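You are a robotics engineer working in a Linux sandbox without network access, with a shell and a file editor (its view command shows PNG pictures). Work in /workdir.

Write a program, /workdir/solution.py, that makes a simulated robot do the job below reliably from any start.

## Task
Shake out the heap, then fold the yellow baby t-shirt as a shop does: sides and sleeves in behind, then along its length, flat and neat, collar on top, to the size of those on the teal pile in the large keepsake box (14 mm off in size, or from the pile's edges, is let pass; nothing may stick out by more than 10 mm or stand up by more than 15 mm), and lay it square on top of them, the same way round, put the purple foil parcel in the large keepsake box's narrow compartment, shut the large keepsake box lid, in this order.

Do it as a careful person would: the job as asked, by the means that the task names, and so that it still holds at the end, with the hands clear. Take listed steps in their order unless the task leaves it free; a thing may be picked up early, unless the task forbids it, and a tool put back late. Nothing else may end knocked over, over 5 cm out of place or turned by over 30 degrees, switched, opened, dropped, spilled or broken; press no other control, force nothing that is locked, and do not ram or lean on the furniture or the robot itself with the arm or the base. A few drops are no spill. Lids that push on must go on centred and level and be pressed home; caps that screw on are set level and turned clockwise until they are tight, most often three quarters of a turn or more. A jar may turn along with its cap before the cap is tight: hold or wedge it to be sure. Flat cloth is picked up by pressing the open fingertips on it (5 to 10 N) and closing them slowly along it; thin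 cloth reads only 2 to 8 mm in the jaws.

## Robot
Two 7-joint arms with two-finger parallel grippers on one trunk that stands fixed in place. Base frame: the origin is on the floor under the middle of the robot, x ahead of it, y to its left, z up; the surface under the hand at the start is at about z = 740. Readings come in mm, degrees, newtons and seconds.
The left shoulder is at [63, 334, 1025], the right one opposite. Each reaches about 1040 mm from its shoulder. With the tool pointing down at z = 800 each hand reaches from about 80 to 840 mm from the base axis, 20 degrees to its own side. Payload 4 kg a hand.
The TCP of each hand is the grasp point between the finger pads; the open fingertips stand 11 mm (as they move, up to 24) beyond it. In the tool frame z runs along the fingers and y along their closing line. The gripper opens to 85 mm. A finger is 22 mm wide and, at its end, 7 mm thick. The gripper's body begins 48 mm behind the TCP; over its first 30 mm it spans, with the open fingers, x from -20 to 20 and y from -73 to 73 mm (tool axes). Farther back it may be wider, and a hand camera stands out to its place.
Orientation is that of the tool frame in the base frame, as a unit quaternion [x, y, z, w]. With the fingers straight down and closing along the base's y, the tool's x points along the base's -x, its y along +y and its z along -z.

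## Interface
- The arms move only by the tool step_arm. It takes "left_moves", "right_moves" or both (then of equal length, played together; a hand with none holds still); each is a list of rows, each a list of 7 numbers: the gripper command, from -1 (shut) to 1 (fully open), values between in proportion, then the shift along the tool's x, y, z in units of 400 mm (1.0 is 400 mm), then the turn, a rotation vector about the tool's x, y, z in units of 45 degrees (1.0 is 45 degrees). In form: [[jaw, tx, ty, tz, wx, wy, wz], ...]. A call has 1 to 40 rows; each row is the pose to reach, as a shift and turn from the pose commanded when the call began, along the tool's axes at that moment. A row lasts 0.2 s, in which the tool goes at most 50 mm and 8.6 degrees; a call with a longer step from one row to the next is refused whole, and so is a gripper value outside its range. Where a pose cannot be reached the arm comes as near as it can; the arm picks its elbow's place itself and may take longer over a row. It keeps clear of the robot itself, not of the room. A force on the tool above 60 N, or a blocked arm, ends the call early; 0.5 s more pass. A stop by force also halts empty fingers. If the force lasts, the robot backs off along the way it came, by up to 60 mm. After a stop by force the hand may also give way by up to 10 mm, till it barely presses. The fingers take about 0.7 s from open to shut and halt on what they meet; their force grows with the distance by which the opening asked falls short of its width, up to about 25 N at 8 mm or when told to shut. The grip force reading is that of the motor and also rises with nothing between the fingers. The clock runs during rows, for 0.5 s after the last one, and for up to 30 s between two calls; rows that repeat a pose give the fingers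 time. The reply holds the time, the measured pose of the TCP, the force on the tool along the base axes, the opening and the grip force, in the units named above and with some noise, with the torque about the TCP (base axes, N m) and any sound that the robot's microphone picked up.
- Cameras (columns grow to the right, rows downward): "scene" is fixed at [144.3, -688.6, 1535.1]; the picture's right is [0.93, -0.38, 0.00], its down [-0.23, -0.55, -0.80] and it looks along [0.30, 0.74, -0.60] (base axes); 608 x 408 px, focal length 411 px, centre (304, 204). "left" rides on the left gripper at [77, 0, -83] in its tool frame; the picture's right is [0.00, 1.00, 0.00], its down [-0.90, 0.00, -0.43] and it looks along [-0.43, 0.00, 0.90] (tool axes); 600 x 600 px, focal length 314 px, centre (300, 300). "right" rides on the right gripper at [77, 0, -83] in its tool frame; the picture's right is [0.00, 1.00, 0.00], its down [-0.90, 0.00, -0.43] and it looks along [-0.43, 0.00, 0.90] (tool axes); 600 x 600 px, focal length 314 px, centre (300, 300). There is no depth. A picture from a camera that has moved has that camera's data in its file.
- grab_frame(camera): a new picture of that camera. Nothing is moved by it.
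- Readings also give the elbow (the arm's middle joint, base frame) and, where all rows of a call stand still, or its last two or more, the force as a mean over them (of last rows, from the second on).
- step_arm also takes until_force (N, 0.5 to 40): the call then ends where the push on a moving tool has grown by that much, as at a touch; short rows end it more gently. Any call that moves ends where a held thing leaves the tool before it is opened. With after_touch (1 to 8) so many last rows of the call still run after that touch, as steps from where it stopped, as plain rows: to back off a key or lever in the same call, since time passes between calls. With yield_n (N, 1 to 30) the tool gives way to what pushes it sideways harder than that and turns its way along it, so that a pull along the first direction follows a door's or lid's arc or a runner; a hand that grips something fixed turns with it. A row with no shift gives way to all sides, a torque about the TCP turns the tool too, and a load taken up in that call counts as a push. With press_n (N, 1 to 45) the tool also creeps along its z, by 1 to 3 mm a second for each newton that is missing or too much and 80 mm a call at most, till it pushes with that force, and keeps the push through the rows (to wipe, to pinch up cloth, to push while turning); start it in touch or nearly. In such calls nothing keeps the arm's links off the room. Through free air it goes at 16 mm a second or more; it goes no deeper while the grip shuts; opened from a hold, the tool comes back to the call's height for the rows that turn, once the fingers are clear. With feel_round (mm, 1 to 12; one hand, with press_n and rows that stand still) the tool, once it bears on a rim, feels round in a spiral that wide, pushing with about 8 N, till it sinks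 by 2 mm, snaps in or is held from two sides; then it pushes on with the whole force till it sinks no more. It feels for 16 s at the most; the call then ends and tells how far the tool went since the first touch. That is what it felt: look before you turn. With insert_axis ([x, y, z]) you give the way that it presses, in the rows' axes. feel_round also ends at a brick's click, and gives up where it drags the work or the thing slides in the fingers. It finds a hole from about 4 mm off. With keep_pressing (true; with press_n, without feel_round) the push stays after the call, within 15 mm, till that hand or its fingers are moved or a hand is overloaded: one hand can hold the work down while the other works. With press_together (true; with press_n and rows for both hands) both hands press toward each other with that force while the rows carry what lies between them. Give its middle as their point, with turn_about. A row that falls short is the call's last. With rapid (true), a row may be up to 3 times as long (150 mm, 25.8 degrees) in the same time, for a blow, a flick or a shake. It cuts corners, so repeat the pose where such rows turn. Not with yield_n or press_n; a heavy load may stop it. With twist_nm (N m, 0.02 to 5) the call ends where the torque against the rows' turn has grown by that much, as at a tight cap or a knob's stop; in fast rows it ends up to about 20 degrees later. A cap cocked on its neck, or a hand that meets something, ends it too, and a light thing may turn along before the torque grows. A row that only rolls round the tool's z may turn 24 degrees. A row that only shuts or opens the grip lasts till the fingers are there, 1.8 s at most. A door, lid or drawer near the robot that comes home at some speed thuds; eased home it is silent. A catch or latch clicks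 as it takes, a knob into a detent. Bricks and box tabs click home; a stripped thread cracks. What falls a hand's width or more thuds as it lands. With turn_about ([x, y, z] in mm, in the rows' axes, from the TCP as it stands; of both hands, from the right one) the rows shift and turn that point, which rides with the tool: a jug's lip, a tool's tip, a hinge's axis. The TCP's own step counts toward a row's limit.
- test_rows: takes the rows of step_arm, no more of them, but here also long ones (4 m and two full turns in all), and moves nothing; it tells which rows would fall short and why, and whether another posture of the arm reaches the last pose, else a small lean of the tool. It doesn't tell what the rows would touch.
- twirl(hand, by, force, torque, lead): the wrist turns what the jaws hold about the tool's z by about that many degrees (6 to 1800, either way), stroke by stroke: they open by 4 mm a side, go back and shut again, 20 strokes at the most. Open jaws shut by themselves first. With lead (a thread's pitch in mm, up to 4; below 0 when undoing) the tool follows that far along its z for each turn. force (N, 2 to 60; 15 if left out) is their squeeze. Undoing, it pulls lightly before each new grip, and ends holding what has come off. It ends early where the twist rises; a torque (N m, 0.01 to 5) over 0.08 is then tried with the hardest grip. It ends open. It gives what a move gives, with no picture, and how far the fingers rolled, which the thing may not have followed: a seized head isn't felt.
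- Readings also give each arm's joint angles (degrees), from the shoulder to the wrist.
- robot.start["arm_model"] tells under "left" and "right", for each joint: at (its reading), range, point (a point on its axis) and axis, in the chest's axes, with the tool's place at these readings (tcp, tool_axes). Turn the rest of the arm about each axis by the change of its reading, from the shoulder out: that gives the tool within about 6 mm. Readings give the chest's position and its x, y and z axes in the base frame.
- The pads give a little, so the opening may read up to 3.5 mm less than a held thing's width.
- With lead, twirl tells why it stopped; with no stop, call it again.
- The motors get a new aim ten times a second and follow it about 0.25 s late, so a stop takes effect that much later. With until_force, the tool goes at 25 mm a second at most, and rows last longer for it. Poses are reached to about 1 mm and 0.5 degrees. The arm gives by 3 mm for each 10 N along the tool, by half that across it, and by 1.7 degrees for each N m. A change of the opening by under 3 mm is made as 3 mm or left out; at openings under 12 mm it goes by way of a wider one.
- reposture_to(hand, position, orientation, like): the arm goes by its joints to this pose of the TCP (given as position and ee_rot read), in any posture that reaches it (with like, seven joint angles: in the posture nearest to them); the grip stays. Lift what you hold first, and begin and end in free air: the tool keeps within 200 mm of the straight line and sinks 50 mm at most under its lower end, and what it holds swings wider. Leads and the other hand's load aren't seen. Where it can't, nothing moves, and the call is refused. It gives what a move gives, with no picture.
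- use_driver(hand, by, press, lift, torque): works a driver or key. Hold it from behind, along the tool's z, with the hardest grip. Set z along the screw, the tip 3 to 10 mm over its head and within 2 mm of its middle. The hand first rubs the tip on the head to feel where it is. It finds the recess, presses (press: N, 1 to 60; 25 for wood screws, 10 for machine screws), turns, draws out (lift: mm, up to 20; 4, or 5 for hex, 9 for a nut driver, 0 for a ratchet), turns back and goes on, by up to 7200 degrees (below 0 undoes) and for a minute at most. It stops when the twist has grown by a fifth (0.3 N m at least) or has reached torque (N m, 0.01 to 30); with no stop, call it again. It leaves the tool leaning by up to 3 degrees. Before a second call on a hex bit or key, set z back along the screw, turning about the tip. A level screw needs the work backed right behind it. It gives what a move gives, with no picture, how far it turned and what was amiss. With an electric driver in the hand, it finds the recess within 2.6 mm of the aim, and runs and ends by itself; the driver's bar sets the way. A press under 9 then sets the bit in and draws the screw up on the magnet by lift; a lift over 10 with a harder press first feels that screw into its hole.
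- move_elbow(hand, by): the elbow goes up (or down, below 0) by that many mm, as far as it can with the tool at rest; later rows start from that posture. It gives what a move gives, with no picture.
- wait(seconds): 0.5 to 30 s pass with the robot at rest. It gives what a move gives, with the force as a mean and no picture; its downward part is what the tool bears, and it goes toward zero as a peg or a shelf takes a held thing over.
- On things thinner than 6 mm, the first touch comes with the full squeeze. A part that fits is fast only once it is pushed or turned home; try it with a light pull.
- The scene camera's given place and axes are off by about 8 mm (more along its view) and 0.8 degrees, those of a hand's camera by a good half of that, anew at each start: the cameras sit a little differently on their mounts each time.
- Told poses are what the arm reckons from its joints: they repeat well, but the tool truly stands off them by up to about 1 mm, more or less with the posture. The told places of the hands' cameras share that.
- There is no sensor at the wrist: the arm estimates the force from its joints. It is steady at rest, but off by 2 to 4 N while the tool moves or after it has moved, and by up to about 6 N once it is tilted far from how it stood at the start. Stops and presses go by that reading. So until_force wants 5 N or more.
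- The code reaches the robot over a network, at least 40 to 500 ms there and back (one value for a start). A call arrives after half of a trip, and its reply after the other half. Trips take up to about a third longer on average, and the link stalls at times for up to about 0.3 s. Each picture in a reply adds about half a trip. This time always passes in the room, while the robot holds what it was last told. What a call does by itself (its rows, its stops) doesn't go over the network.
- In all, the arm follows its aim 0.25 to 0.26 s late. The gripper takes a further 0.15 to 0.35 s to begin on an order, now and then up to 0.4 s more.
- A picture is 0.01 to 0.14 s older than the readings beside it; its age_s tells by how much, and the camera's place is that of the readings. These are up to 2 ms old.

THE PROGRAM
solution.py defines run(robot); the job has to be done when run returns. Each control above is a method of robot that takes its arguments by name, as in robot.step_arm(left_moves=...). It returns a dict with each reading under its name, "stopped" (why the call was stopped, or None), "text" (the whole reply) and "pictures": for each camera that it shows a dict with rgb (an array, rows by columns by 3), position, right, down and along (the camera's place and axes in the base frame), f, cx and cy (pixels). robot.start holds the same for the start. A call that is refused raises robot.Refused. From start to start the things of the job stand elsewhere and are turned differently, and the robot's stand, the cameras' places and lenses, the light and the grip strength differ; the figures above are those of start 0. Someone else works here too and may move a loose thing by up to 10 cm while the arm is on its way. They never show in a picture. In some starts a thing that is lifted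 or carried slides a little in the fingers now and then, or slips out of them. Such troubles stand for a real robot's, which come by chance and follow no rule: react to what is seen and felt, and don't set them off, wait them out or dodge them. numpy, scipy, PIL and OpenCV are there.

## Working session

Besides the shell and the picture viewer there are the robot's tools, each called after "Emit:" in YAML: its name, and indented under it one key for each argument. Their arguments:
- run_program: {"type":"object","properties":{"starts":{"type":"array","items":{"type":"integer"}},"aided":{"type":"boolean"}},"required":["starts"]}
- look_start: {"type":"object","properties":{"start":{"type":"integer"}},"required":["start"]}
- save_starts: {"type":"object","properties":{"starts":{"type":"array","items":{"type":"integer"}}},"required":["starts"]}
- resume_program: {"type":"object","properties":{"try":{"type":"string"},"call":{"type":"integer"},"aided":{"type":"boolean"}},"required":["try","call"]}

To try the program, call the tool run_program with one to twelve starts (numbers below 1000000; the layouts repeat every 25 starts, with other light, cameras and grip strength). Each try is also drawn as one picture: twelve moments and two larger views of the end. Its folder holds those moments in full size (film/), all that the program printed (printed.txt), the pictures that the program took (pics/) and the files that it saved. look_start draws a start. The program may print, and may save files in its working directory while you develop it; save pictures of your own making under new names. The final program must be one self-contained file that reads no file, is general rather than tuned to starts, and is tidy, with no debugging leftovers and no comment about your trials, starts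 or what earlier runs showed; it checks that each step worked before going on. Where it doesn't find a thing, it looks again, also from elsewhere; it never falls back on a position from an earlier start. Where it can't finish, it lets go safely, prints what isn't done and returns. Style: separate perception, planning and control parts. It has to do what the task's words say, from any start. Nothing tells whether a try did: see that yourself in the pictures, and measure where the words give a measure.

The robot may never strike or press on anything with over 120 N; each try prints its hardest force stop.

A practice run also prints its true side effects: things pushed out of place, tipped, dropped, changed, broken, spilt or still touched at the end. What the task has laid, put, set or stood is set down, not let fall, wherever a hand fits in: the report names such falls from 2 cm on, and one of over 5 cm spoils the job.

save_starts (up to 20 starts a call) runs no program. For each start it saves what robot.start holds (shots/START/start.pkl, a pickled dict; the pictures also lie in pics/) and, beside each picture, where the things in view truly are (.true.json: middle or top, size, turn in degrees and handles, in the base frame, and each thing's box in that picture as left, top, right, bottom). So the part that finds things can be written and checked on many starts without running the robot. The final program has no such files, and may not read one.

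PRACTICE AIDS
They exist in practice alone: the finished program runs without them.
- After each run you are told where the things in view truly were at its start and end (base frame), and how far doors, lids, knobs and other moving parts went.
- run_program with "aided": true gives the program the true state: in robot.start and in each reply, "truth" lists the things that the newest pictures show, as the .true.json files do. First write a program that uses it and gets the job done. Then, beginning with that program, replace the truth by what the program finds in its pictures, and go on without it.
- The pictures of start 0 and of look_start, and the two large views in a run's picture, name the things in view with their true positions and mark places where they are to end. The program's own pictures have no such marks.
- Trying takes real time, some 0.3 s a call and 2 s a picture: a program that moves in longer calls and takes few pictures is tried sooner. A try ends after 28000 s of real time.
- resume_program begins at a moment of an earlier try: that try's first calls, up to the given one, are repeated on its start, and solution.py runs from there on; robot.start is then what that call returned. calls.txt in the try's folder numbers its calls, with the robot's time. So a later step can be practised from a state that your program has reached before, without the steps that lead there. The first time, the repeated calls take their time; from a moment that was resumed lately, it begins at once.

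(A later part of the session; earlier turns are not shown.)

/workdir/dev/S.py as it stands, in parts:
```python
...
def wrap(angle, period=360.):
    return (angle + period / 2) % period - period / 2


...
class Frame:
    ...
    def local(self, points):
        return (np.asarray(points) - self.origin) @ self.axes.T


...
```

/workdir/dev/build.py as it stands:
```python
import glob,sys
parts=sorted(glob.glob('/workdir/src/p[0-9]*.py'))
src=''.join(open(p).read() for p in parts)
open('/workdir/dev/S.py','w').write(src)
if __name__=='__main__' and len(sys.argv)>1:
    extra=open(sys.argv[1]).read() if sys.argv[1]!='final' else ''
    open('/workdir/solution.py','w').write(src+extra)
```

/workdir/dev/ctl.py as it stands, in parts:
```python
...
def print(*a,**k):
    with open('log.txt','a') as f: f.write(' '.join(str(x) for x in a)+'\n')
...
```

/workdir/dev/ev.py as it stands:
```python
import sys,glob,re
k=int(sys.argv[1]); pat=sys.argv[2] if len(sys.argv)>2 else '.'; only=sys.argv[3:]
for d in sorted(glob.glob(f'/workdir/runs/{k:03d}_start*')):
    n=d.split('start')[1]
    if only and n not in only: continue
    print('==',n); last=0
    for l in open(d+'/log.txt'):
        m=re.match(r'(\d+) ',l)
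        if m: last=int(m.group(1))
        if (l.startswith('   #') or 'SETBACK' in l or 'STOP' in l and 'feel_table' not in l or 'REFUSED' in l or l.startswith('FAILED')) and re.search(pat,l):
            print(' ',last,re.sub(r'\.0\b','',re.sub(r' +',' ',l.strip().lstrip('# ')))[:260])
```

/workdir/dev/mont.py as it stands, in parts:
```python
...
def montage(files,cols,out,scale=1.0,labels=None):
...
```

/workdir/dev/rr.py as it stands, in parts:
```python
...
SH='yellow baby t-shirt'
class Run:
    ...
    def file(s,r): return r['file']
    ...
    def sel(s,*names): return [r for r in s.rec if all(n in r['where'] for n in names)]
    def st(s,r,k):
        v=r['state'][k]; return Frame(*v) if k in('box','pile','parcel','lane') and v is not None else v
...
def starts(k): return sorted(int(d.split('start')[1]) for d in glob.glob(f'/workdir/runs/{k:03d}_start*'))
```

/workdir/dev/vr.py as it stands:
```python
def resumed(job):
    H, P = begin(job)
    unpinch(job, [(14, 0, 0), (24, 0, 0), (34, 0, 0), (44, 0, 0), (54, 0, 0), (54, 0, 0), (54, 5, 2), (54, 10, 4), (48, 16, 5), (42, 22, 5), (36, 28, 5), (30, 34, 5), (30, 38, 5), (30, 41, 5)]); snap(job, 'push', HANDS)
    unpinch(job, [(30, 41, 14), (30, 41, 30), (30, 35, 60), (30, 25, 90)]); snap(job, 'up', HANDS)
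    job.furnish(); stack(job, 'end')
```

View /workdir/view/b.png

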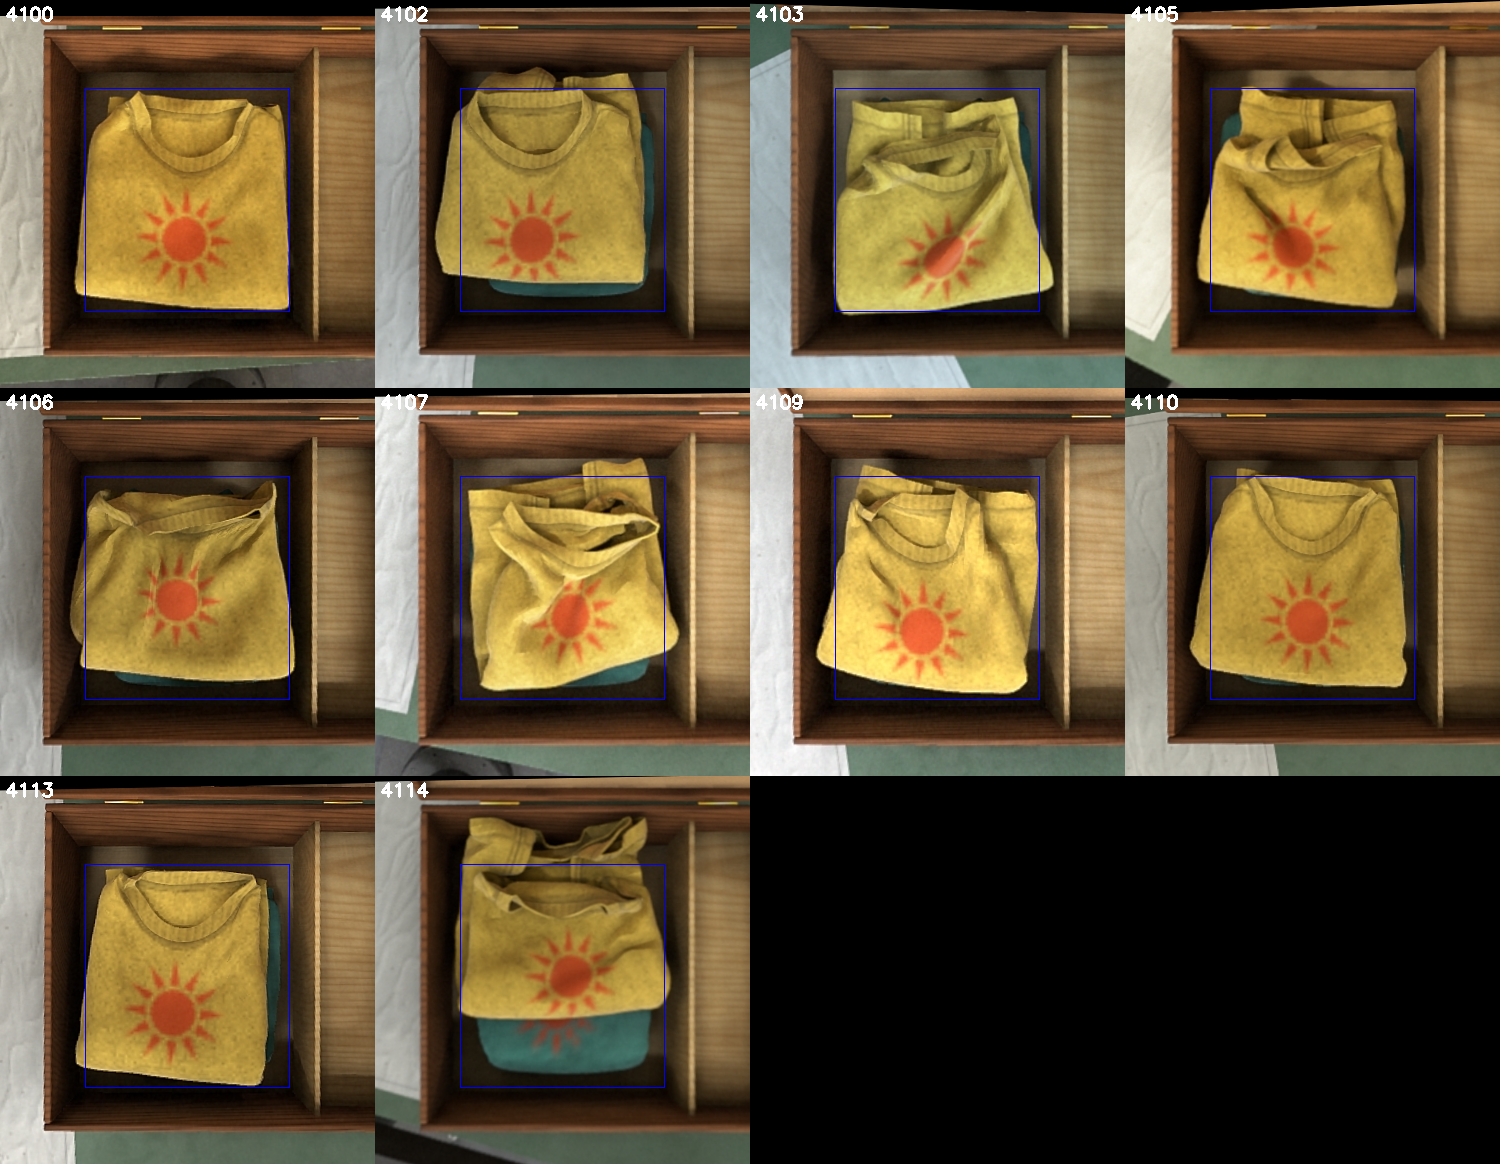

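View /workdir/view/a.png

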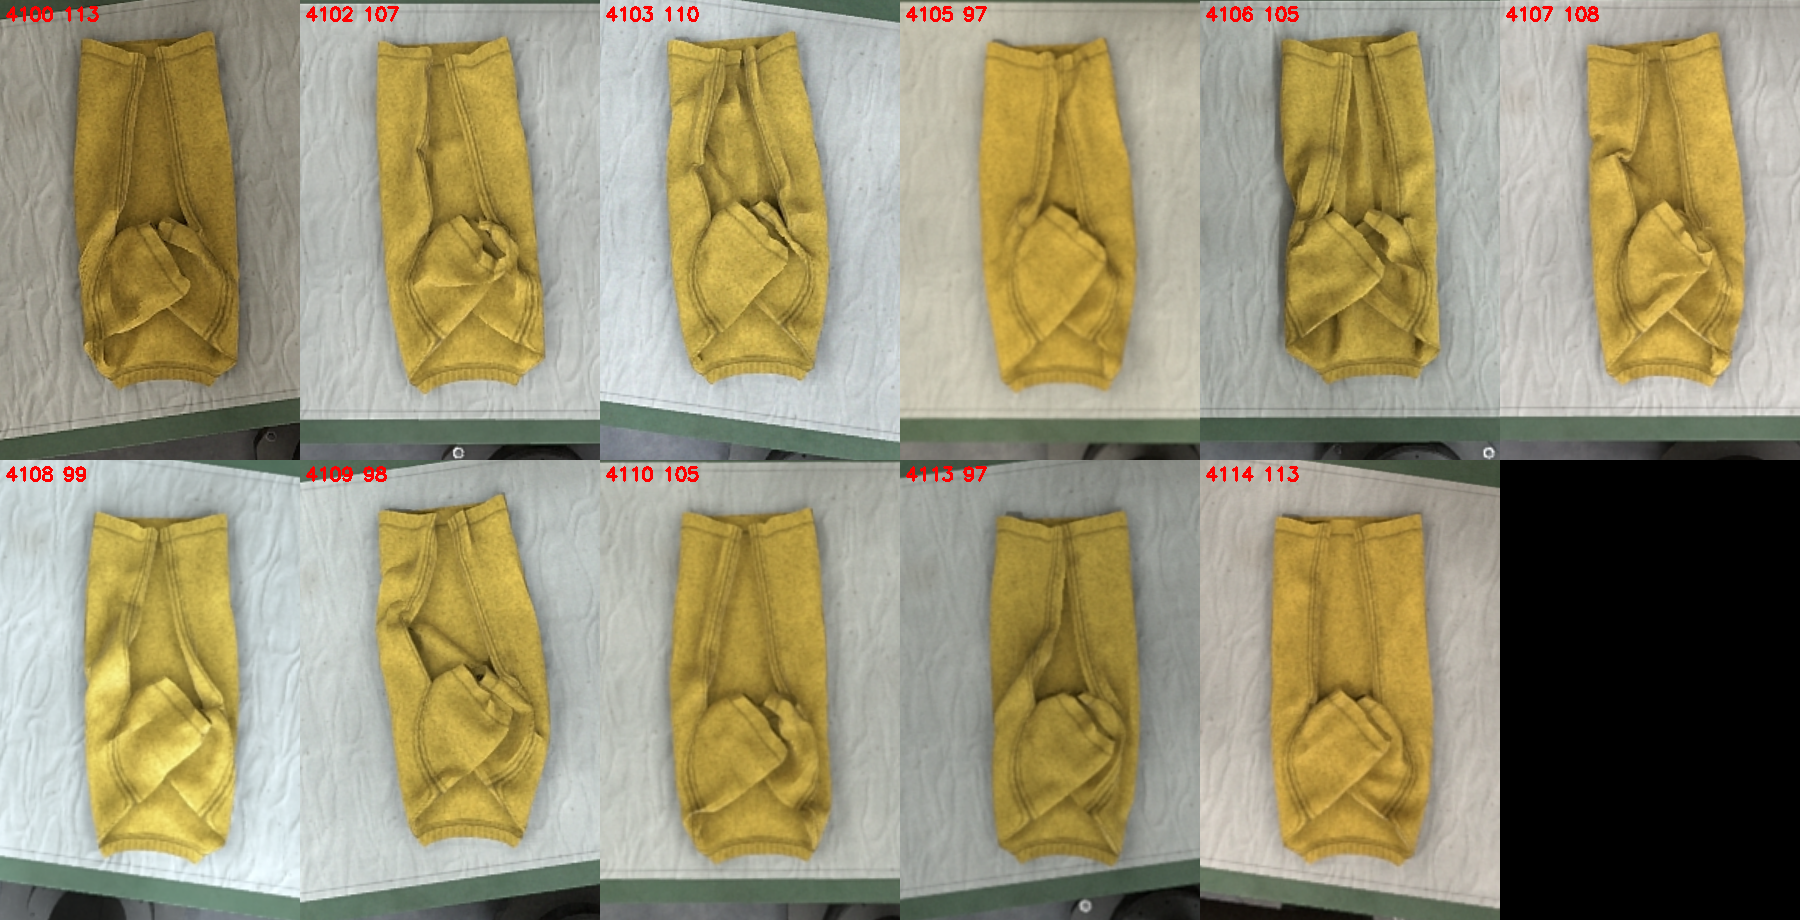

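```bash
cd /workdir/dev; cat rr.py t51.py t57.py; python3 t57.py 27; python3 ev.py 27 ' T (laid|released|stack)' | sed -e 's/, /,/g' -e 's/teal.*//' -e 's/corners.*own/own/' | cut -c1-150; ls; ls ../runs/027_start4100 | head -20
```

```text
import sys,glob,pickle,numpy as np,cv2,os
sys.path.insert(0,'/workdir/dev')
import build
from S import *
from geo import loadpic
from mont import montage
from show import topview
np.set_printoptions(precision=1,suppress=True,linewidth=220)
SH='yellow baby t-shirt'
class Run:
    def __init__(s,n,k='*'):
        s.n=n; s.dir=sorted(glob.glob(f'/workdir/runs/{k}_start{n}'))[-1]; s.rec=pickle.load(open(s.dir+'/rec.pkl','rb'))
        fs=sorted((f for f in glob.glob(s.dir+'/pics/*.png') if '/000_' not in f and 'scene' not in f),key=lambda f:int(os.path.basename(f).split('_')[0]))
        fs=fs[1:] if len(fs)==len(s.rec)+1 else fs
        for r,f in zip(s.rec,fs): r['file']=f
    def file(s,r): return r['file']
    def pic(s,r): return Picture(loadpic(s.file(r)),r['mount'])
    def sel(s,*names): return [r for r in s.rec if all(n in r['where'] for n in names)]
    def st(s,r,k):
        v=r['state'][k]; return Frame(*v) if k in('box','pile','parcel','lane') and v is not None else v
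    def fp(s,r):
        p=s.pic(r); a=(s.st(r,'bounds'),s.st(r,'box')); m=locate_shirt([p],s.st(r,'table'),*a); return Footprint([p],m,*a)
def starts(k): return sorted(int(d.split('start')[1]) for d in glob.glob(f'/workdir/runs/{k:03d}_start*'))
from rr import *
k=int(sys.argv[1]); ims=[];labs=[]
for n in starts(k):
    R=Run(n,f'{k:03d}'); rs=R.sel('gather_shoulders')[:2]
    for r in rs:
        ims.append(cv2.imread(R.file(r))[:460]); labs.append(f"{n} {r['n']} {r['cam']}")
montage(ims,6,'/workdir/view/a.png',.5,labs)
import re,glob,sys
for k in sys.argv[1:]:
  for d in sorted(glob.glob(f'/workdir/runs/{int(k):03d}_start*')):
    out=[]
    for l in open(d+'/log.txt'):
        m=re.match(r'(\d+) \[\S+\] (\S+) step',l)
        if m and re.search('fold_onto_pile|gather|fold_M|^ ',m.group(2)+' ') or (m and int(k)<23) or (int(k)<23 and re.match(r'\d+ \[\S+\]  step',l)):
            w=re.findall(r' w([\d.]+)',l); f=re.findall(r'F\[[^\]]* (\S+)\]',l)
            if len(w)==2 and max(map(float,w))<15: out.append(('G(%s)'%'/'.join(f) if m and m.group(2).startswith('gather') else '')+'/'.join(w))
    print(d[-13:],' '.join(out))
027_start4100 5.7/4.6 2.7/4.2 G(18.3/7.8)6.8/6.8 6.5/6.5 6.5/6.5 6.5/6.5
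027_start4101 
027_start4102 1.9/4.8 1.9/2.9 G(21.3/9.2)6.7/4.8 3.6/4.3 3.6/4.3 3.6/4.3
027_start4103 5.2/4.4 3.0/2.2 G(21.5/11.2)6.7/7.0 3.3/6.7 3.0/6.3 3.0/6.3
027_start4105 4.3/4.7 3.1/2.8 G(21.7/13.6)5.6/7.1 3.1/5.6 3.1/5.6 3.7/5.6 3.7/5.6 3.7/5.6 3.7/5.3 3.7/5.3
027_start4106 6.4/1.9 1.9/1.9 G(12.8/10.7)6.4/5.8 3.5/4.8 3.5/4.8 3.5/4.8
027_start4107 6.8/4.6 2.7/2.7 G(18.1/8.5)4.9/8.0 4.9/7.6 4.9/7.2 4.6/7.2
027_start4108 4.8/6.8 4.0/3.2 G(14.8/21.7)6.0/7.2 3.2/4.8 3.2/4.8 G(12.2/22.5)3.2/6.0 2.8/5.2 2.8/5.2 2.4/5.2 2.4/5.2
027_start4109 5.3/4.1 2.9/3.6 G(17.6/9.4)7.2/6.5 6.0/4.1 6.0/4.1 6.0/5.3 6.0/5.3 6.0/5.3
027_start4110 5.2/2.4 4.0/1.9 G(17.5/9.3)7.9/6.0 7.2/5.5 6.8/5.5 6.8/5.5
027_start4113 6.4/3.6 2.4/2.0 G(13.5)7.2/7.2 6.4/6.0 6.4/6.0 6.4/6.0
027_start4114 5.6/6.9 2.8/2.8 G(18.7/20.2)7.6/6.9 4.3/4.1 4.3/4.1 G(20.5/20.5)6.4/7.1 5.6/6.9 5.6/6.9 5.6/6.9
== 4100
  131 T laid own [[38,13,32],[36,-28,31],[-20,29,14],[-11,-22,9]] neck [31,-2,17] top 36 
  133 T released own [[74,6,12],[75,-28,15],[-20,29,14],[-11,-22,9]] neck [81,-2,13] top 35 
  140 T stack own [[74,6,12],[75,-28,15],[-20,29,14],[-11,-22,9]] neck [81,-2,13] top 35 
  148 T stack own [[74,6,12],[75,-28,15],[-20,29,14],[-11,-22,9]] neck [80,0,13] top 30 
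== 4101
  172 T stack own [[-81,590,-42],[-148,362,-43],[51,191,-31],[-253,430,-40]] neck [-129,258,-42] top -19 
== 4102
  126 T laid own [[46,23,38],[36,-17,26],[-46,26,18],[-58,-29,9]] neck [34,13,14] top 43 
  128 T released own [[107,14,-1],[99,-9,14],[-19,39,17],[-30,-16,9]] neck [86,26,16] top 36 
  134 T stack own [[107,14,-1],[99,-9,14],[-19,39,17],[-30,-16,9]] neck [86,26,16] top 37 
== 4103
  128 T laid own [[35,23,32],[43,-11,35],[-39,37,23],[-37,-29,7]] neck [30,2,11] top 47 
  130 T released own [[68,22,15],[69,-6,19],[-40,37,23],[-36,-28,7]] neck [31,-1,17] top 44 
  136 T stack own [[68,22,15],[69,-6,19],[-40,37,23],[-36,-28,7]] neck [31,-1,17] top 44 
  145 T stack own [[69,23,14],[69,-5,18],[-38,38,15],[-37,-29,7]] neck [31,2,17] top 44 
  153 T stack own [[69,24,14],[71,-4,12],[-38,38,16],[-37,-29,7]] neck [32,0,16] top 44 
== 4105
  125 T laid own [[27,20,33],[36,-15,20],[-21,48,20],[-33,-23,5]] neck [14,-6,28] top 42 
  127 T released own [[79,4,16],[64,-15,13],[-23,50,21],[-32,-23,5]] neck [23,-7,37] top 48 
  133 T stack own [[79,4,16],[64,-15,13],[-23,50,21],[-32,-23,5]] neck [23,-7,37] top 48 
  142 T stack own [[79,3,14],[64,-15,12],[-24,51,19],[-33,-24,5]] neck [28,-7,30] top 39 
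  150 T stack own [[78,4,13],[64,-15,12],[-24,52,18],[-33,-23,5]] neck [32,-6,25] top 40 
== 4106
  123 T laid own [[49,8,25],[47,-21,26],[-7,21,12],[7,-15,6]] neck [12,-8,23] top 39 
  125 T released own [[68,6,8],[71,-19,11],[-5,21,13],[8,-14,7]] neck [49,-11,30] top 54 
  131 T stack own [[68,6,8],[71,-19,11],[-5,21,13],[8,-14,7]] neck [48,-11,30] top 54 
  140 T stack own [[68,6,9],[71,-19,10],[-3,21,13],[9,-15,7]] neck [101,-17,17] top 42 
  148 T stack own [[68,6,9],[71,-19,11],[-3,22,13],[9,-14,7]] neck [104,-15,9] top 32 
== 4107
  125 T laid own [[25,24,33],[26,-40,46],[-13,25,15],[9,-36,6]] neck [19,-6,33] top 49 
  127 T released own [[72,21,23],[99,-23,23],[-13,26,16],[8,-36,8]] neck [59,-4,36] top 54 
  134 T stack own [[72,21,23],[99,-23,23],[-13,26,16],[8,-36,8]] neck [59,-4,36] top 54 
  143 T stack own [[75,19,10],[98,-24,24],[-11,27,15],[7,-37,9]] neck [66,-12,22] top 40 
  153 T stack own [[75,19,9],[102,-24,13],[-10,28,14],[7,-37,9]] neck [67,-8,19] top 47 
== 4108
  133 T stack own [[-78,368,-34],[-81,324,-13],[-25,352,-27],[0,302,-28]] neck [-105,320,-40] top 3 
== 4109
  120 T laid own [[28,15,35],[42,-27,37],[-41,38,15],[-36,-24,8]] neck [24,13,16] top 53 
  122 T released own [[84,12,15],[80,-33,12],[-38,40,13],[-32,-23,8]] neck [75,11,17] top 38 
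  129 T stack own [[84,12,15],[80,-33,12],[-38,40,13],[-32,-23,8]] neck [75,11,17] top 38 
  138 T stack own [[84,12,12],[81,-32,11],[-38,39,9],[-33,-25,8]] neck [76,13,14] top 34 
== 4110
  123 T laid own [[30,19,34],[39,-16,36],[-37,22,11],[-21,-22,9]] neck [30,-3,14] top 38 
  125 T released own [[84,11,17],[83,-9,12],[-28,29,12],[-16,-17,9]] neck [84,-3,22] top 37 
  131 T stack own [[84,11,17],[83,-9,12],[-28,29,12],[-16,-17,9]] neck [84,-3,22] top 37 
  139 T stack own [[84,11,16],[83,-9,12],[-28,30,12],[-16,-17,9]] neck [84,-2,21] top 33 
== 4113
  116 T laid own [[31,9,37],[45,-16,35],[-39,42,21],[-29,-37,10]] neck [30,-4,16] top 37 
  118 T released own [[80,4,13],[75,-9,13],[-39,42,21],[-28,-37,10]] neck [79,-7,22] top 35 
  124 T stack own [[80,4,13],[75,-9,13],[-39,42,21],[-28,-37,10]] neck [79,-7,22] top 35 
  132 T stack own [[80,4,13],[74,-9,13],[-39,41,18],[-28,-38,10]] neck [79,-6,21] top 33 
== 4114
  139 T laid own [[29,31,40],[30,-18,41],[6,26,25],[23,-22,5]] neck [16,9,29] top 49 
  141 T released own [[114,34,25],[87,-31,52],[6,27,25],[23,-22,8]] neck [44,6,32] top 68 
  149 T stack own [[114,34,25],[87,-32,52],[6,27,25],[23,-22,8]] neck [44,6,32] top 68 
  160 T stack own [[117,40,15],[86,-34,13],[5,32,12],[21,-21,8]] neck [108,4,13] top 41 
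S.py
__pycache__
build.py
clr.py
ctl.py
dry.py
dryv.py
e1.py
e10.py
e11.py
e12.py
e13.py
e14.py
e15.py
e2.py
e3.py
e30.py
e31.py
e32.py
e4.py
e5.py
e6.py
ed.py
edges.json
ev.py
exp005.py
exp006.py
exp007.py
exp010.py
fake.py
geo.py
kin.py
lastpics.py
lg.py
logs.py
looks.py
mk.sh
mkr.sh
mkres.py
mont.py
relief.py
res_state.py
rr.py
show.py
src_023
summ.py
sv.py
t1.py
t10.py
t11.py
t12.py
t12e.py
t13.py
t14.py
t15.py
t16.py
t17.py
t2.py
t20.py
t21.py
t22.py
t23.py
t24.py
t25.py
t26.py
t27.py
t28.py
t29.py
t3.py
t30.py
t31.py
t32.py
t33.py
t34.py
t35.py
t36.py
t37.py
t4.py
t40.py
t41.py
t42.py
t43.py
t44.py
t45.py
t46.py
t47.py
t48.py
t5.py
t50.py
t51.py
t52.py
t53.py
t54.py
t55.py
t56.py
t57.py
t58.py
t59.py
t6.py
t7.py
t8.py
t9.py
tail.py
v.py
vlib.py
vr.py
calls.txt
film
film.png
log.txt
pics
printed.txt
rec.pkl
solution.py
```

```bash
cd /workdir/dev; cat > t60.py <<'EOF'
from rr import *
k=int(sys.argv[1]); what=sys.argv[2]; ims=[];labs=[]
for n in map(int,sys.argv[3:]):
    R=Run(n,f'{k:03d}')
    rs={'lift':R.sel('gather_shoulders')[:2],'last':[r for r in R.sel('fold_onto_pile') if 'gather_shoulders' not in r['where']][:4]}[what]
    for r in rs:
        ims.append(cv2.imread(R.file(r))[120:560,60:540]); labs.append(f"{n} {r['n']} {r['cam']}")
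montage(ims,4,'/workdir/view/a.png',.8,labs)
EOF
python3 t60.py 27 lift 4100 4113 4103 4105 4106 4107 4108 4114
```

```text
(no output)
```

View /workdir/view/a.png

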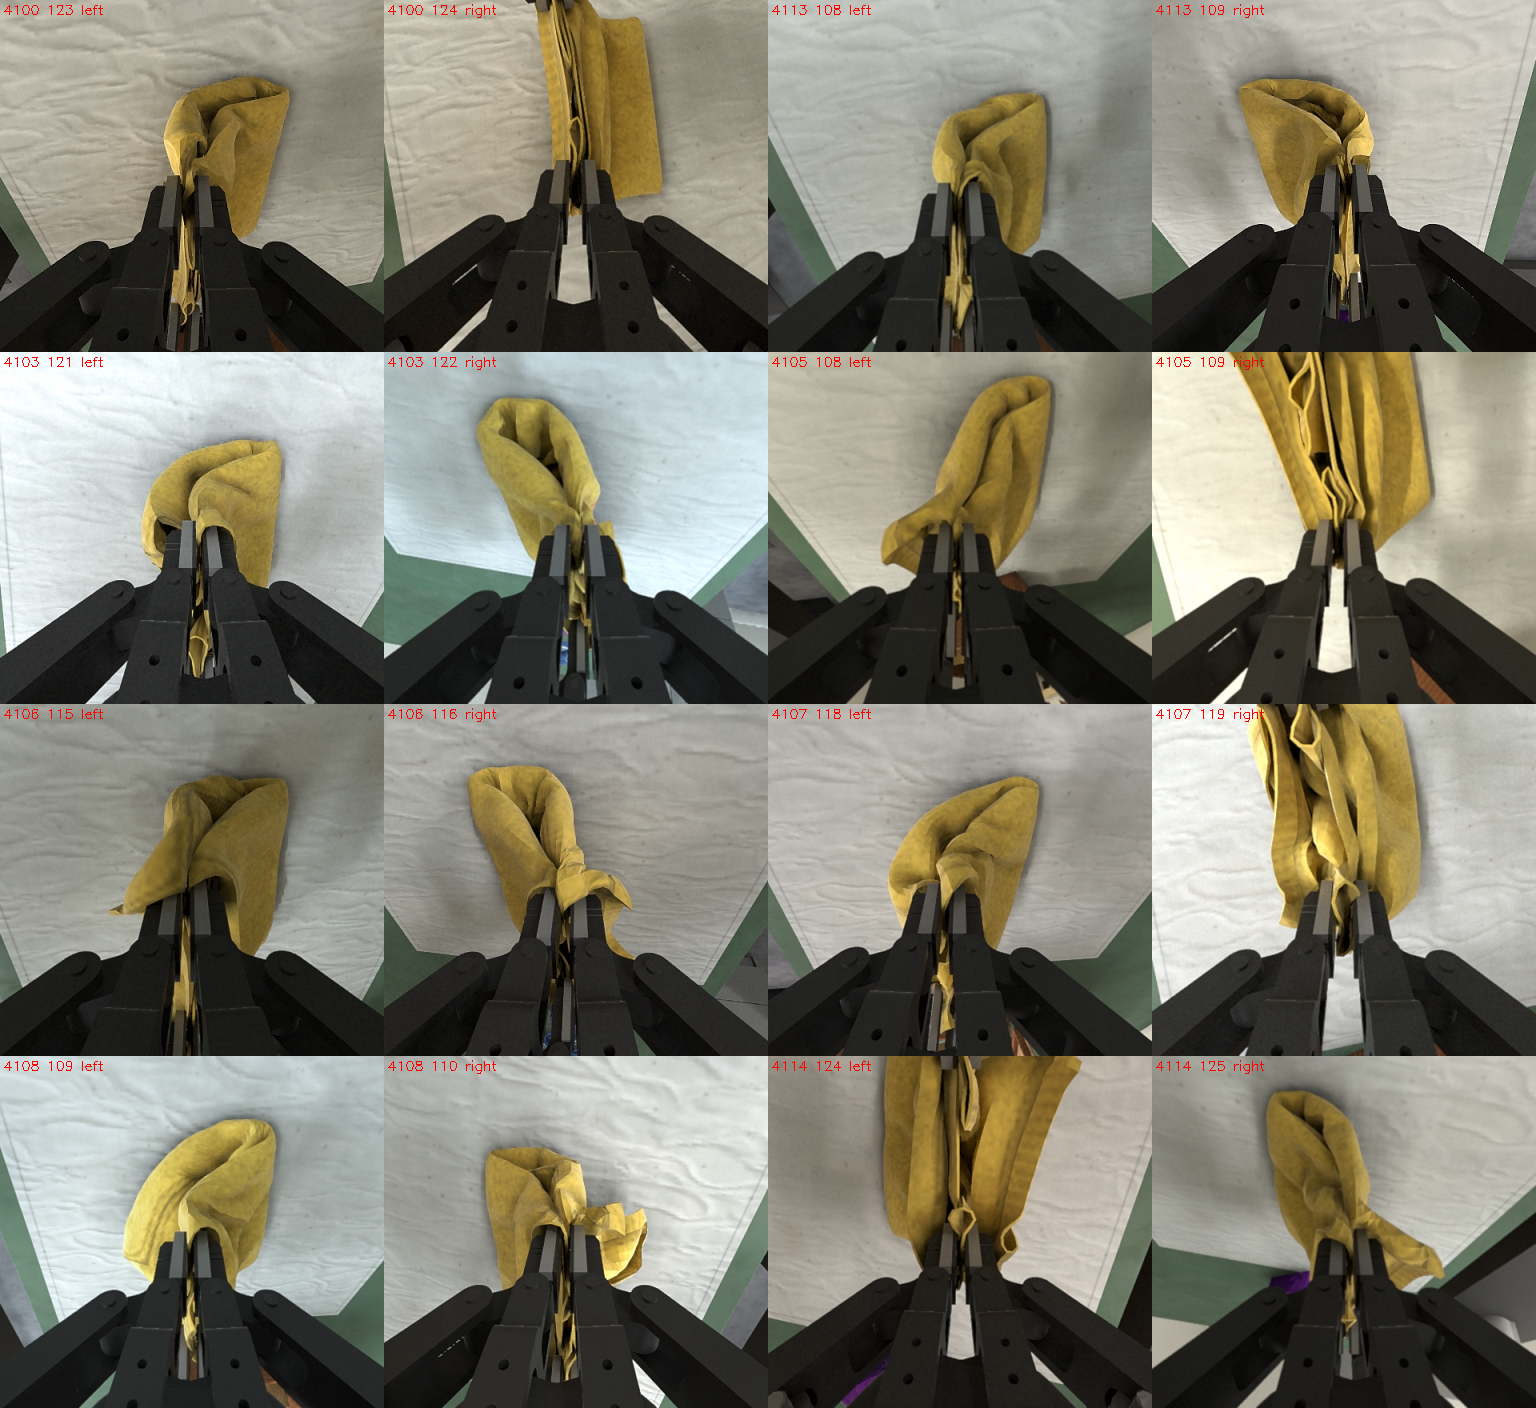

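```bash
cd /workdir/dev; for r in 023 027; do for d in ../runs/${r}_start*; do echo -n "${d: -4} "; grep -m1 "gather_shoulders<fold.* step" $d/log.txt | grep -v carry | sed -E 's/.*step [0-9]+ //; s/el[0-9]+ q\[[^]]*\]//g; s/ +/ /g' | tr -d '\n'; grep -m1 "carry_cloth<gather_shoulders.* step" $d/log.txt | grep -oE ' w[0-9.]+' | tr -d '\n'; grep -m2 nearest_cloth $d/log.txt | grep -oE '\([0-9]+' | tr -d '\n'; echo; done; done; cat exp010.py | head -120; cat mkres.py mkr.sh
```

```text
4000 l[479.9 435.4 744.7 83.5 7.1 -4. ] F[-6.1 -0.2 13.1] w6.8 g11.3 r[465.7 336.4 751.5 76.6 14.4 31.3] F[-2.6 -0.9 6.6] w7.5 g11.2  w6.1 w6.8(92(80
4001 l[467.3 220.6 746.4 93.2 7.3 1.3] F[-5.2 0.6 15.9] w7.2 g9.2 r[472.8 118.7 747.1 -89.3 7.4 12.9] F[-6.7 0.3 12.5] w8.5 g11.7  w5.6 w8.1(116(112
4004 l[478.5 138.8 746.5 93.9 7.7 0.7] F[-6.7 1. 17.3] w6.5 g16.1 r[483. 38.1 746.1 -91.3 7.5 4.9] F[-3.7 -1.7 13.7] w7.6 g13.7  w4.0 w6.5(126(116
4005 l[402.2 268.8 747.5 -91.3 7. -16.9] F[-2.9 -1. 18. ] w6.3 g5.2 r[398.4 168.8 747.9 -97. 8.8 14. ] F[-6.2 0.2 10.8] w8.1 g6.8  w3.7 w6.7(82(94
4007 l[516.4 259. 748.9 91. 7.6 -17.8] F[-4. -1.2 19.1] w4.3 g5.7 r[512.5 173.8 750.6 81.5 10.3 19.7] F[-4.7 0. 10.3] w8.2 g18.8  w2.7 w7.0(64(60
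4008 l[349.7 -13.8 747.4 -83.4 9.4 -14.5] F[-4.5 1.3 13.4] w8.1 g11.4 r[ 358.3 -116.9 747. -82. 4.8 15.8] F[-6.2 0.8 23.7] w7.6 g14.6  w7.6 w6.8(46(64
4011 l[459.2 5.8 746.7 91.6 7.7 -13.2] F[-4.5 -0.5 14.2] w6.0 g8.8 r[462.5 -95.5 745.4 -90.2 7.3 5. ] F[-7.1 -0.3 13.6] w6.3 g7.9  w3.6 w4.5(82(86
4012 l[516.6 302.3 747. 88. 7.1 -9.9] F[-6.5 -0.1 13.4] w6.8 g26.8 r[507.6 201.7 748.4 81.2 10.6 21.1] F[-1.2 3.5 8.3] w8.0 g8.8  w6.4 w7.2(110(106
4014 l[291.1 85.4 746.2 -91. 7.2 -7.9] F[-5.2 0.8 18.4] w7.6 g10.8 r[290.9 -15.4 748.3 -87.7 6.3 21.9] F[-3.6 0.4 19.5] w8.0 g11.9  w5.6 w7.2(62(64
4016 l[318.7 567.8 746.4 96.7 7.3 -1.6] F[-3.4 -2.7 19.2] w6.2 g21.3 r[326.8 466.6 754.3 88.6 8. 45.3] F[-5.2 -1.1 8.2] w7.4 g15.7  w5.9 w7.0(104(120
4019 l[411. 365.4 746.7 -85.2 8.1 -6.6] F[-3.1 0.8 18.4] w6.9 g8.8 r[419.4 265.5 749. -92.2 8.2 23.8] F[-2.9 -0.7 8.9] w7.6 g31.5  w5.6 w7.1(70(64
4023 l[443.7 167.3 746.4 110.7 5.9 5.5] F[-3.7 0.7 19.1] w4.3 g27.8 r[478.7 74.5 747.3 -76.8 4.9 10.5] F[-4.1 -1.6 13. ] w9.9 g26.8  w4.0 w9.3(104(76
4100 l[465.6 435.1 745.5 85. 7.4 -4.7] F[-4.8 -1.3 18.3] w6.8 g14.2 r[453.1 336.9 752.1 78.4 13.6 31.2] F[-2.9 3.1 7.8] w6.8 g16.6  w6.5 w6.5(110(120
4101 
4102 l[458.7 234.8 748.5 95.2 6.9 5.5] F[-6.3 3. 21.3] w6.7 g10.6 r[466.1 145.6 748.6 -88.8 6.5 15.2] F[-5.7 -4.7 9.2] w4.8 g10.1  w3.6 w4.3(100(112
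4103 l[411. 295.6 746. 102.1 6.8 3.1] F[-7.4 -3.2 21.5] w6.7 g4.9 r[432.8 204.7 748.5 -82.4 5.1 19.3] F[-3.6 -2.2 11.2] w7.0 g7.6  w3.3 w6.7(92(126
4105 l[406.6 248. 748. 89.8 7.1 -22.2] F[-7.4 0.1 21.7] w5.6 g5.9 r[410. 159.1 747. 85.5 8. 13. ] F[-7.1 -1.5 13.6] w7.1 g11.8  w3.1 w5.6(70(66
4106 l[468.3 180.8 744. 91.7 7.2 -1.2] F[-5.3 1.2 12.8] w6.4 g4.1 r[471.4 92.3 746.8 -90.2 7.4 11.4] F[-3. 0.4 10.7] w5.8 g14.7  w3.5 w4.8(78(74
4107 l[514.4 232.1 748.8 94.5 8.5 -12.8] F[-6. 0.3 18.1] w4.9 g6.1 r[517.4 138.6 748. 84.3 9.1 19.9] F[-4. -1.7 8.5] w8.0 g28.0  w4.9 w7.6(78(72
4108 l[343.6 -34.5 746.5 96.9 8.5 -10.7] F[-4.3 -1.5 14.8] w6.0 g4.1 r[ 356.8 -123.7 744.9 -81.2 7.5 -2. ] F[-6.3 -0.2 21.7] w7.2 g8.4  w3.2 w4.8(66(60
4109 l[515.2 238.6 747.6 91.5 7.7 -5.4] F[-3.6 -2.1 17.6] w7.2 g20.6 r[510. 152. 748.5 -95.8 9.4 19. ] F[-1.5 0.6 9.4] w6.5 g9.3  w6.0 w4.1(54(38
4110 l[396.7 362. 745.6 91.5 7.3 0.4] F[-7.3 -1.5 17.5] w7.9 g5.7 r[399.2 264.3 748.9 -91.5 7.6 18.6] F[-1.8 2.7 9.3] w6.0 g19.8  w7.2 w5.5(110(112
4113 l[453.4 222.4 746.8 82.7 8. -0.2] F[-3.6 -0.8 18. ] w7.2 g21.2 r[438. 133.8 747.6 -97.8 8.5 7.9] F[-4. -0.2 13.5] w7.2 g8.3  w6.4 w6.0(112(112
4114 l[298.7 49.9 745.9 -82. 8.6 -9.5] F[-6. 0. 18.7] w7.6 g6.1 r[311.4 -39.4 748.7 -79.1 2.5 25.5] F[-6.7 1. 20.2] w6.9 g3.9  w4.3 w4.1(70(46
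import sys,os; sys.path.insert(0,'/workdir/dev')
from ctl import *
def run(robot):
    A=Arms(robot); T={}; rec=[]
    def pic(c,tag):
        A.pic(c); r=A.lastpic
        for t in r.get('truth',[]): T.setdefault(t['name'],t)
        rec.append(dict(tag=tag,cam=c,reply={k:v for k,v in r.items() if k!='pictures'},pic=r['pictures'][c]))
    for t in robot.start['truth']: T.setdefault(t['name'],t)
    A.repost('right',P([400,-400,1230],0,12,0)); A.repost('left',P([400,330,1230],0,12,0))
    pic('right','A'); pic('left','A'); pic('scene','A')
    A.go({'right':[P([450,-400,1150],-80,10,0)],'left':[P([450,330,1150],80,10,0)]},speed=48)
    pic('right','B'); pic('left','B')
    A.go({'right':[P([450,-300,1150],80,10,0)],'left':[P([450,200,1150],-80,10,0)]},speed=48)
    pic('right','C'); pic('left','C')
    n=T["large keepsake box's narrow compartment"]; a=n['yaw']+90; c=np.array(n['top'])+101*hdir(a+90); c[2]=1080
    p=np.array(T['purple foil parcel']['centre'])
    A.travel({'right':[P(c-40*hdir(a),a,15,a)],'left':[P([p[0],p[1],930],azim(p-[63,334,0]),10,azim(p-[63,334,0]))]})
    pic('right','box'); pic('left','parcel'); pic('scene','B')
    h=np.array(T['yellow baby t-shirt']['centre'])
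    A.go({'right':[P([h[0]-60,h[1],1100],0,10,0),P([h[0]-10,h[1],960],0,5,0)]},speed=48); pic('right','heap')
    A.go({'right':[P([h[0]-10,h[1],960],60,5,0)]},speed=48); pic('right','heap2')
    pickle.dump(dict(rec=rec,T=T,start=robot.start),open('survey.pkl','wb'))
"""state literals for resuming: mkres.py try:call ... -> res_state.py"""
import sys,pickle,numpy as np
out={}
for a in sys.argv[1:]:
    t,c=a.split(':'); n=int(t.split('start')[1]); rec=[r for r in pickle.load(open(f'/workdir/runs/{t}/rec.pkl','rb')) if r['n']<=int(c)]
    st=pickle.load(open(f'/workdir/shots/{n%25}/start.pkl','rb'))
    out[n]=dict(state=rec[-1]['state'],mount={h:[r for r in rec if r['cam']==h][-1]['mount'] for h in('left','right')},model=st['arm_model'],chest=(st['chest position'],st['chest axes']))
    box=[r for r in pickle.load(open(f'/workdir/runs/{t}/rec.pkl','rb'))]
    out[n]['mount']={h:[r for r in box if r['cam']==h][-1]['mount'] for h in('left','right')}
open('/workdir/dev/res_state.py','w').write('RES = pickle.loads(%r)\n'%pickle.dumps(out)+'''
_run = run
def run(robot):
    R = RES[START]; s = dict(robot.start); print(sorted(s)[:40]) if 'arm_model' not in s and 0 else 0
    s.setdefault('arm_model', R['model']); s.setdefault('chest position', R['chest'][0]); s.setdefault('chest axes', R['chest'][1])
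    P = Proxy(robot); P.start = s; job = P.job = Job(P)
    for k, v in R['state'].items(): setattr(job, k, Frame(*v) if k in ('box', 'pile', 'parcel', 'lane') and v is not None else v)
    job.hands.mount = R['mount']; job.furnish()
    try: resumed(job)
    except Exception as e: log('FAILED', traceback.format_exc()); print('FAILED', repr(e)[:100])
''')
cd /workdir/dev; cat res_state.py vlib.py vr.py > /tmp/vr.py; ./mk.sh /tmp/vr.py
```

```bash
cd /workdir/dev; cat > t61.py <<'EOF'
from rr import *
k=int(sys.argv[1])
for n in starts(k):
    R=Run(n,f'{k:03d}'); rs=R.sel('measure_stack','neaten_stack')
    if not rs: continue
    r=rs[-1]; t=r['truth'].get(SH); P=R.st(r,'pile')
    if n==4100: print(t); print(r['truth'].get('folded teal t-shirt'))
    print(n,'size',t.get('size'),'yaw',round(wrap(t['yaw']-P.yaw,90),1) if 'yaw' in t else None,'c',P.local(t['centre']),P.local(np.array(t['corners']))[:,:2].round().tolist())
EOF
python3 t61.py 27; python3 t60.py 27 last 4100 4113 4110 4102
```

```text
{'name': 'yellow baby t-shirt', 'centre': [499.0, 18.0, 795.0], 'corners': [[419.0, -53.0, 796.0], [580.0, -61.0, 798.0], [595.0, 73.0, 799.0], [443.0, 106.0, 805.0]], 'top_z': 813.0, 'own_corners': [[582.0, 17.0, 795.0], [581.0, -17.0, 798.0], [490.0, 47.0, 797.0], [496.0, -5.0, 792.0]], 'lies_open': 0.29, 'neck': [588.0, 10.0, 796.0]}
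{'name': 'folded teal t-shirt', 'centre': [515.0, 12.0, 754.0], 'size': [163.0, 178.0, 20.0], 'yaw': -94.0, 'tilt': 0, 'foot_top_z': [742.0, 766.0]}
4100 size None yaw None c [-9.3  1.  11.8] [[-84.0, -76.0], [77.0, -72.0], [82.0, 63.0], [-72.0, 85.0]]
4102 size None yaw None c [ 5.8 11.9 13.1] [[-57.0, 93.0], [-64.0, -62.0], [103.0, -51.0], [108.0, 66.0]]
4103 size None yaw None c [-16.8  -0.4  12.1] [[-71.0, -91.0], [84.0, -62.0], [81.0, 66.0], [-91.0, 72.0]]
4105 size None yaw None c [-10.7   9.3  12. ] [[-67.0, 92.0], [-87.0, -61.0], [79.0, -63.0], [90.0, 58.0]]
4106 size None yaw None c [ 4.7  2.9 11. ] [[-68.0, -83.0], [86.0, -72.0], [95.0, 71.0], [-62.0, 81.0]]
4107 size None yaw None c [ 3.9 -3.8 12. ] [[-78.0, 64.0], [-42.0, -90.0], [106.0, -65.0], [79.0, 77.0]]
4109 size None yaw None c [-6.2  7.9 11.4] [[-76.0, -71.0], [83.0, -71.0], [101.0, 62.0], [-59.0, 95.0]]
4110 size None yaw None c [-1.9  4.  11. ] [[-76.0, -69.0], [88.0, -64.0], [98.0, 62.0], [-54.0, 91.0]]
4113 size None yaw None c [-10.7   3.6  11.9] [[-88.0, -60.0], [75.0, -67.0], [83.0, 63.0], [-73.0, 81.0]]
4114 size None yaw None c [35.7  4.9 11.3] [[-33.0, 78.0], [-20.0, -79.0], [117.0, -60.0], [120.0, 70.0]]
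```

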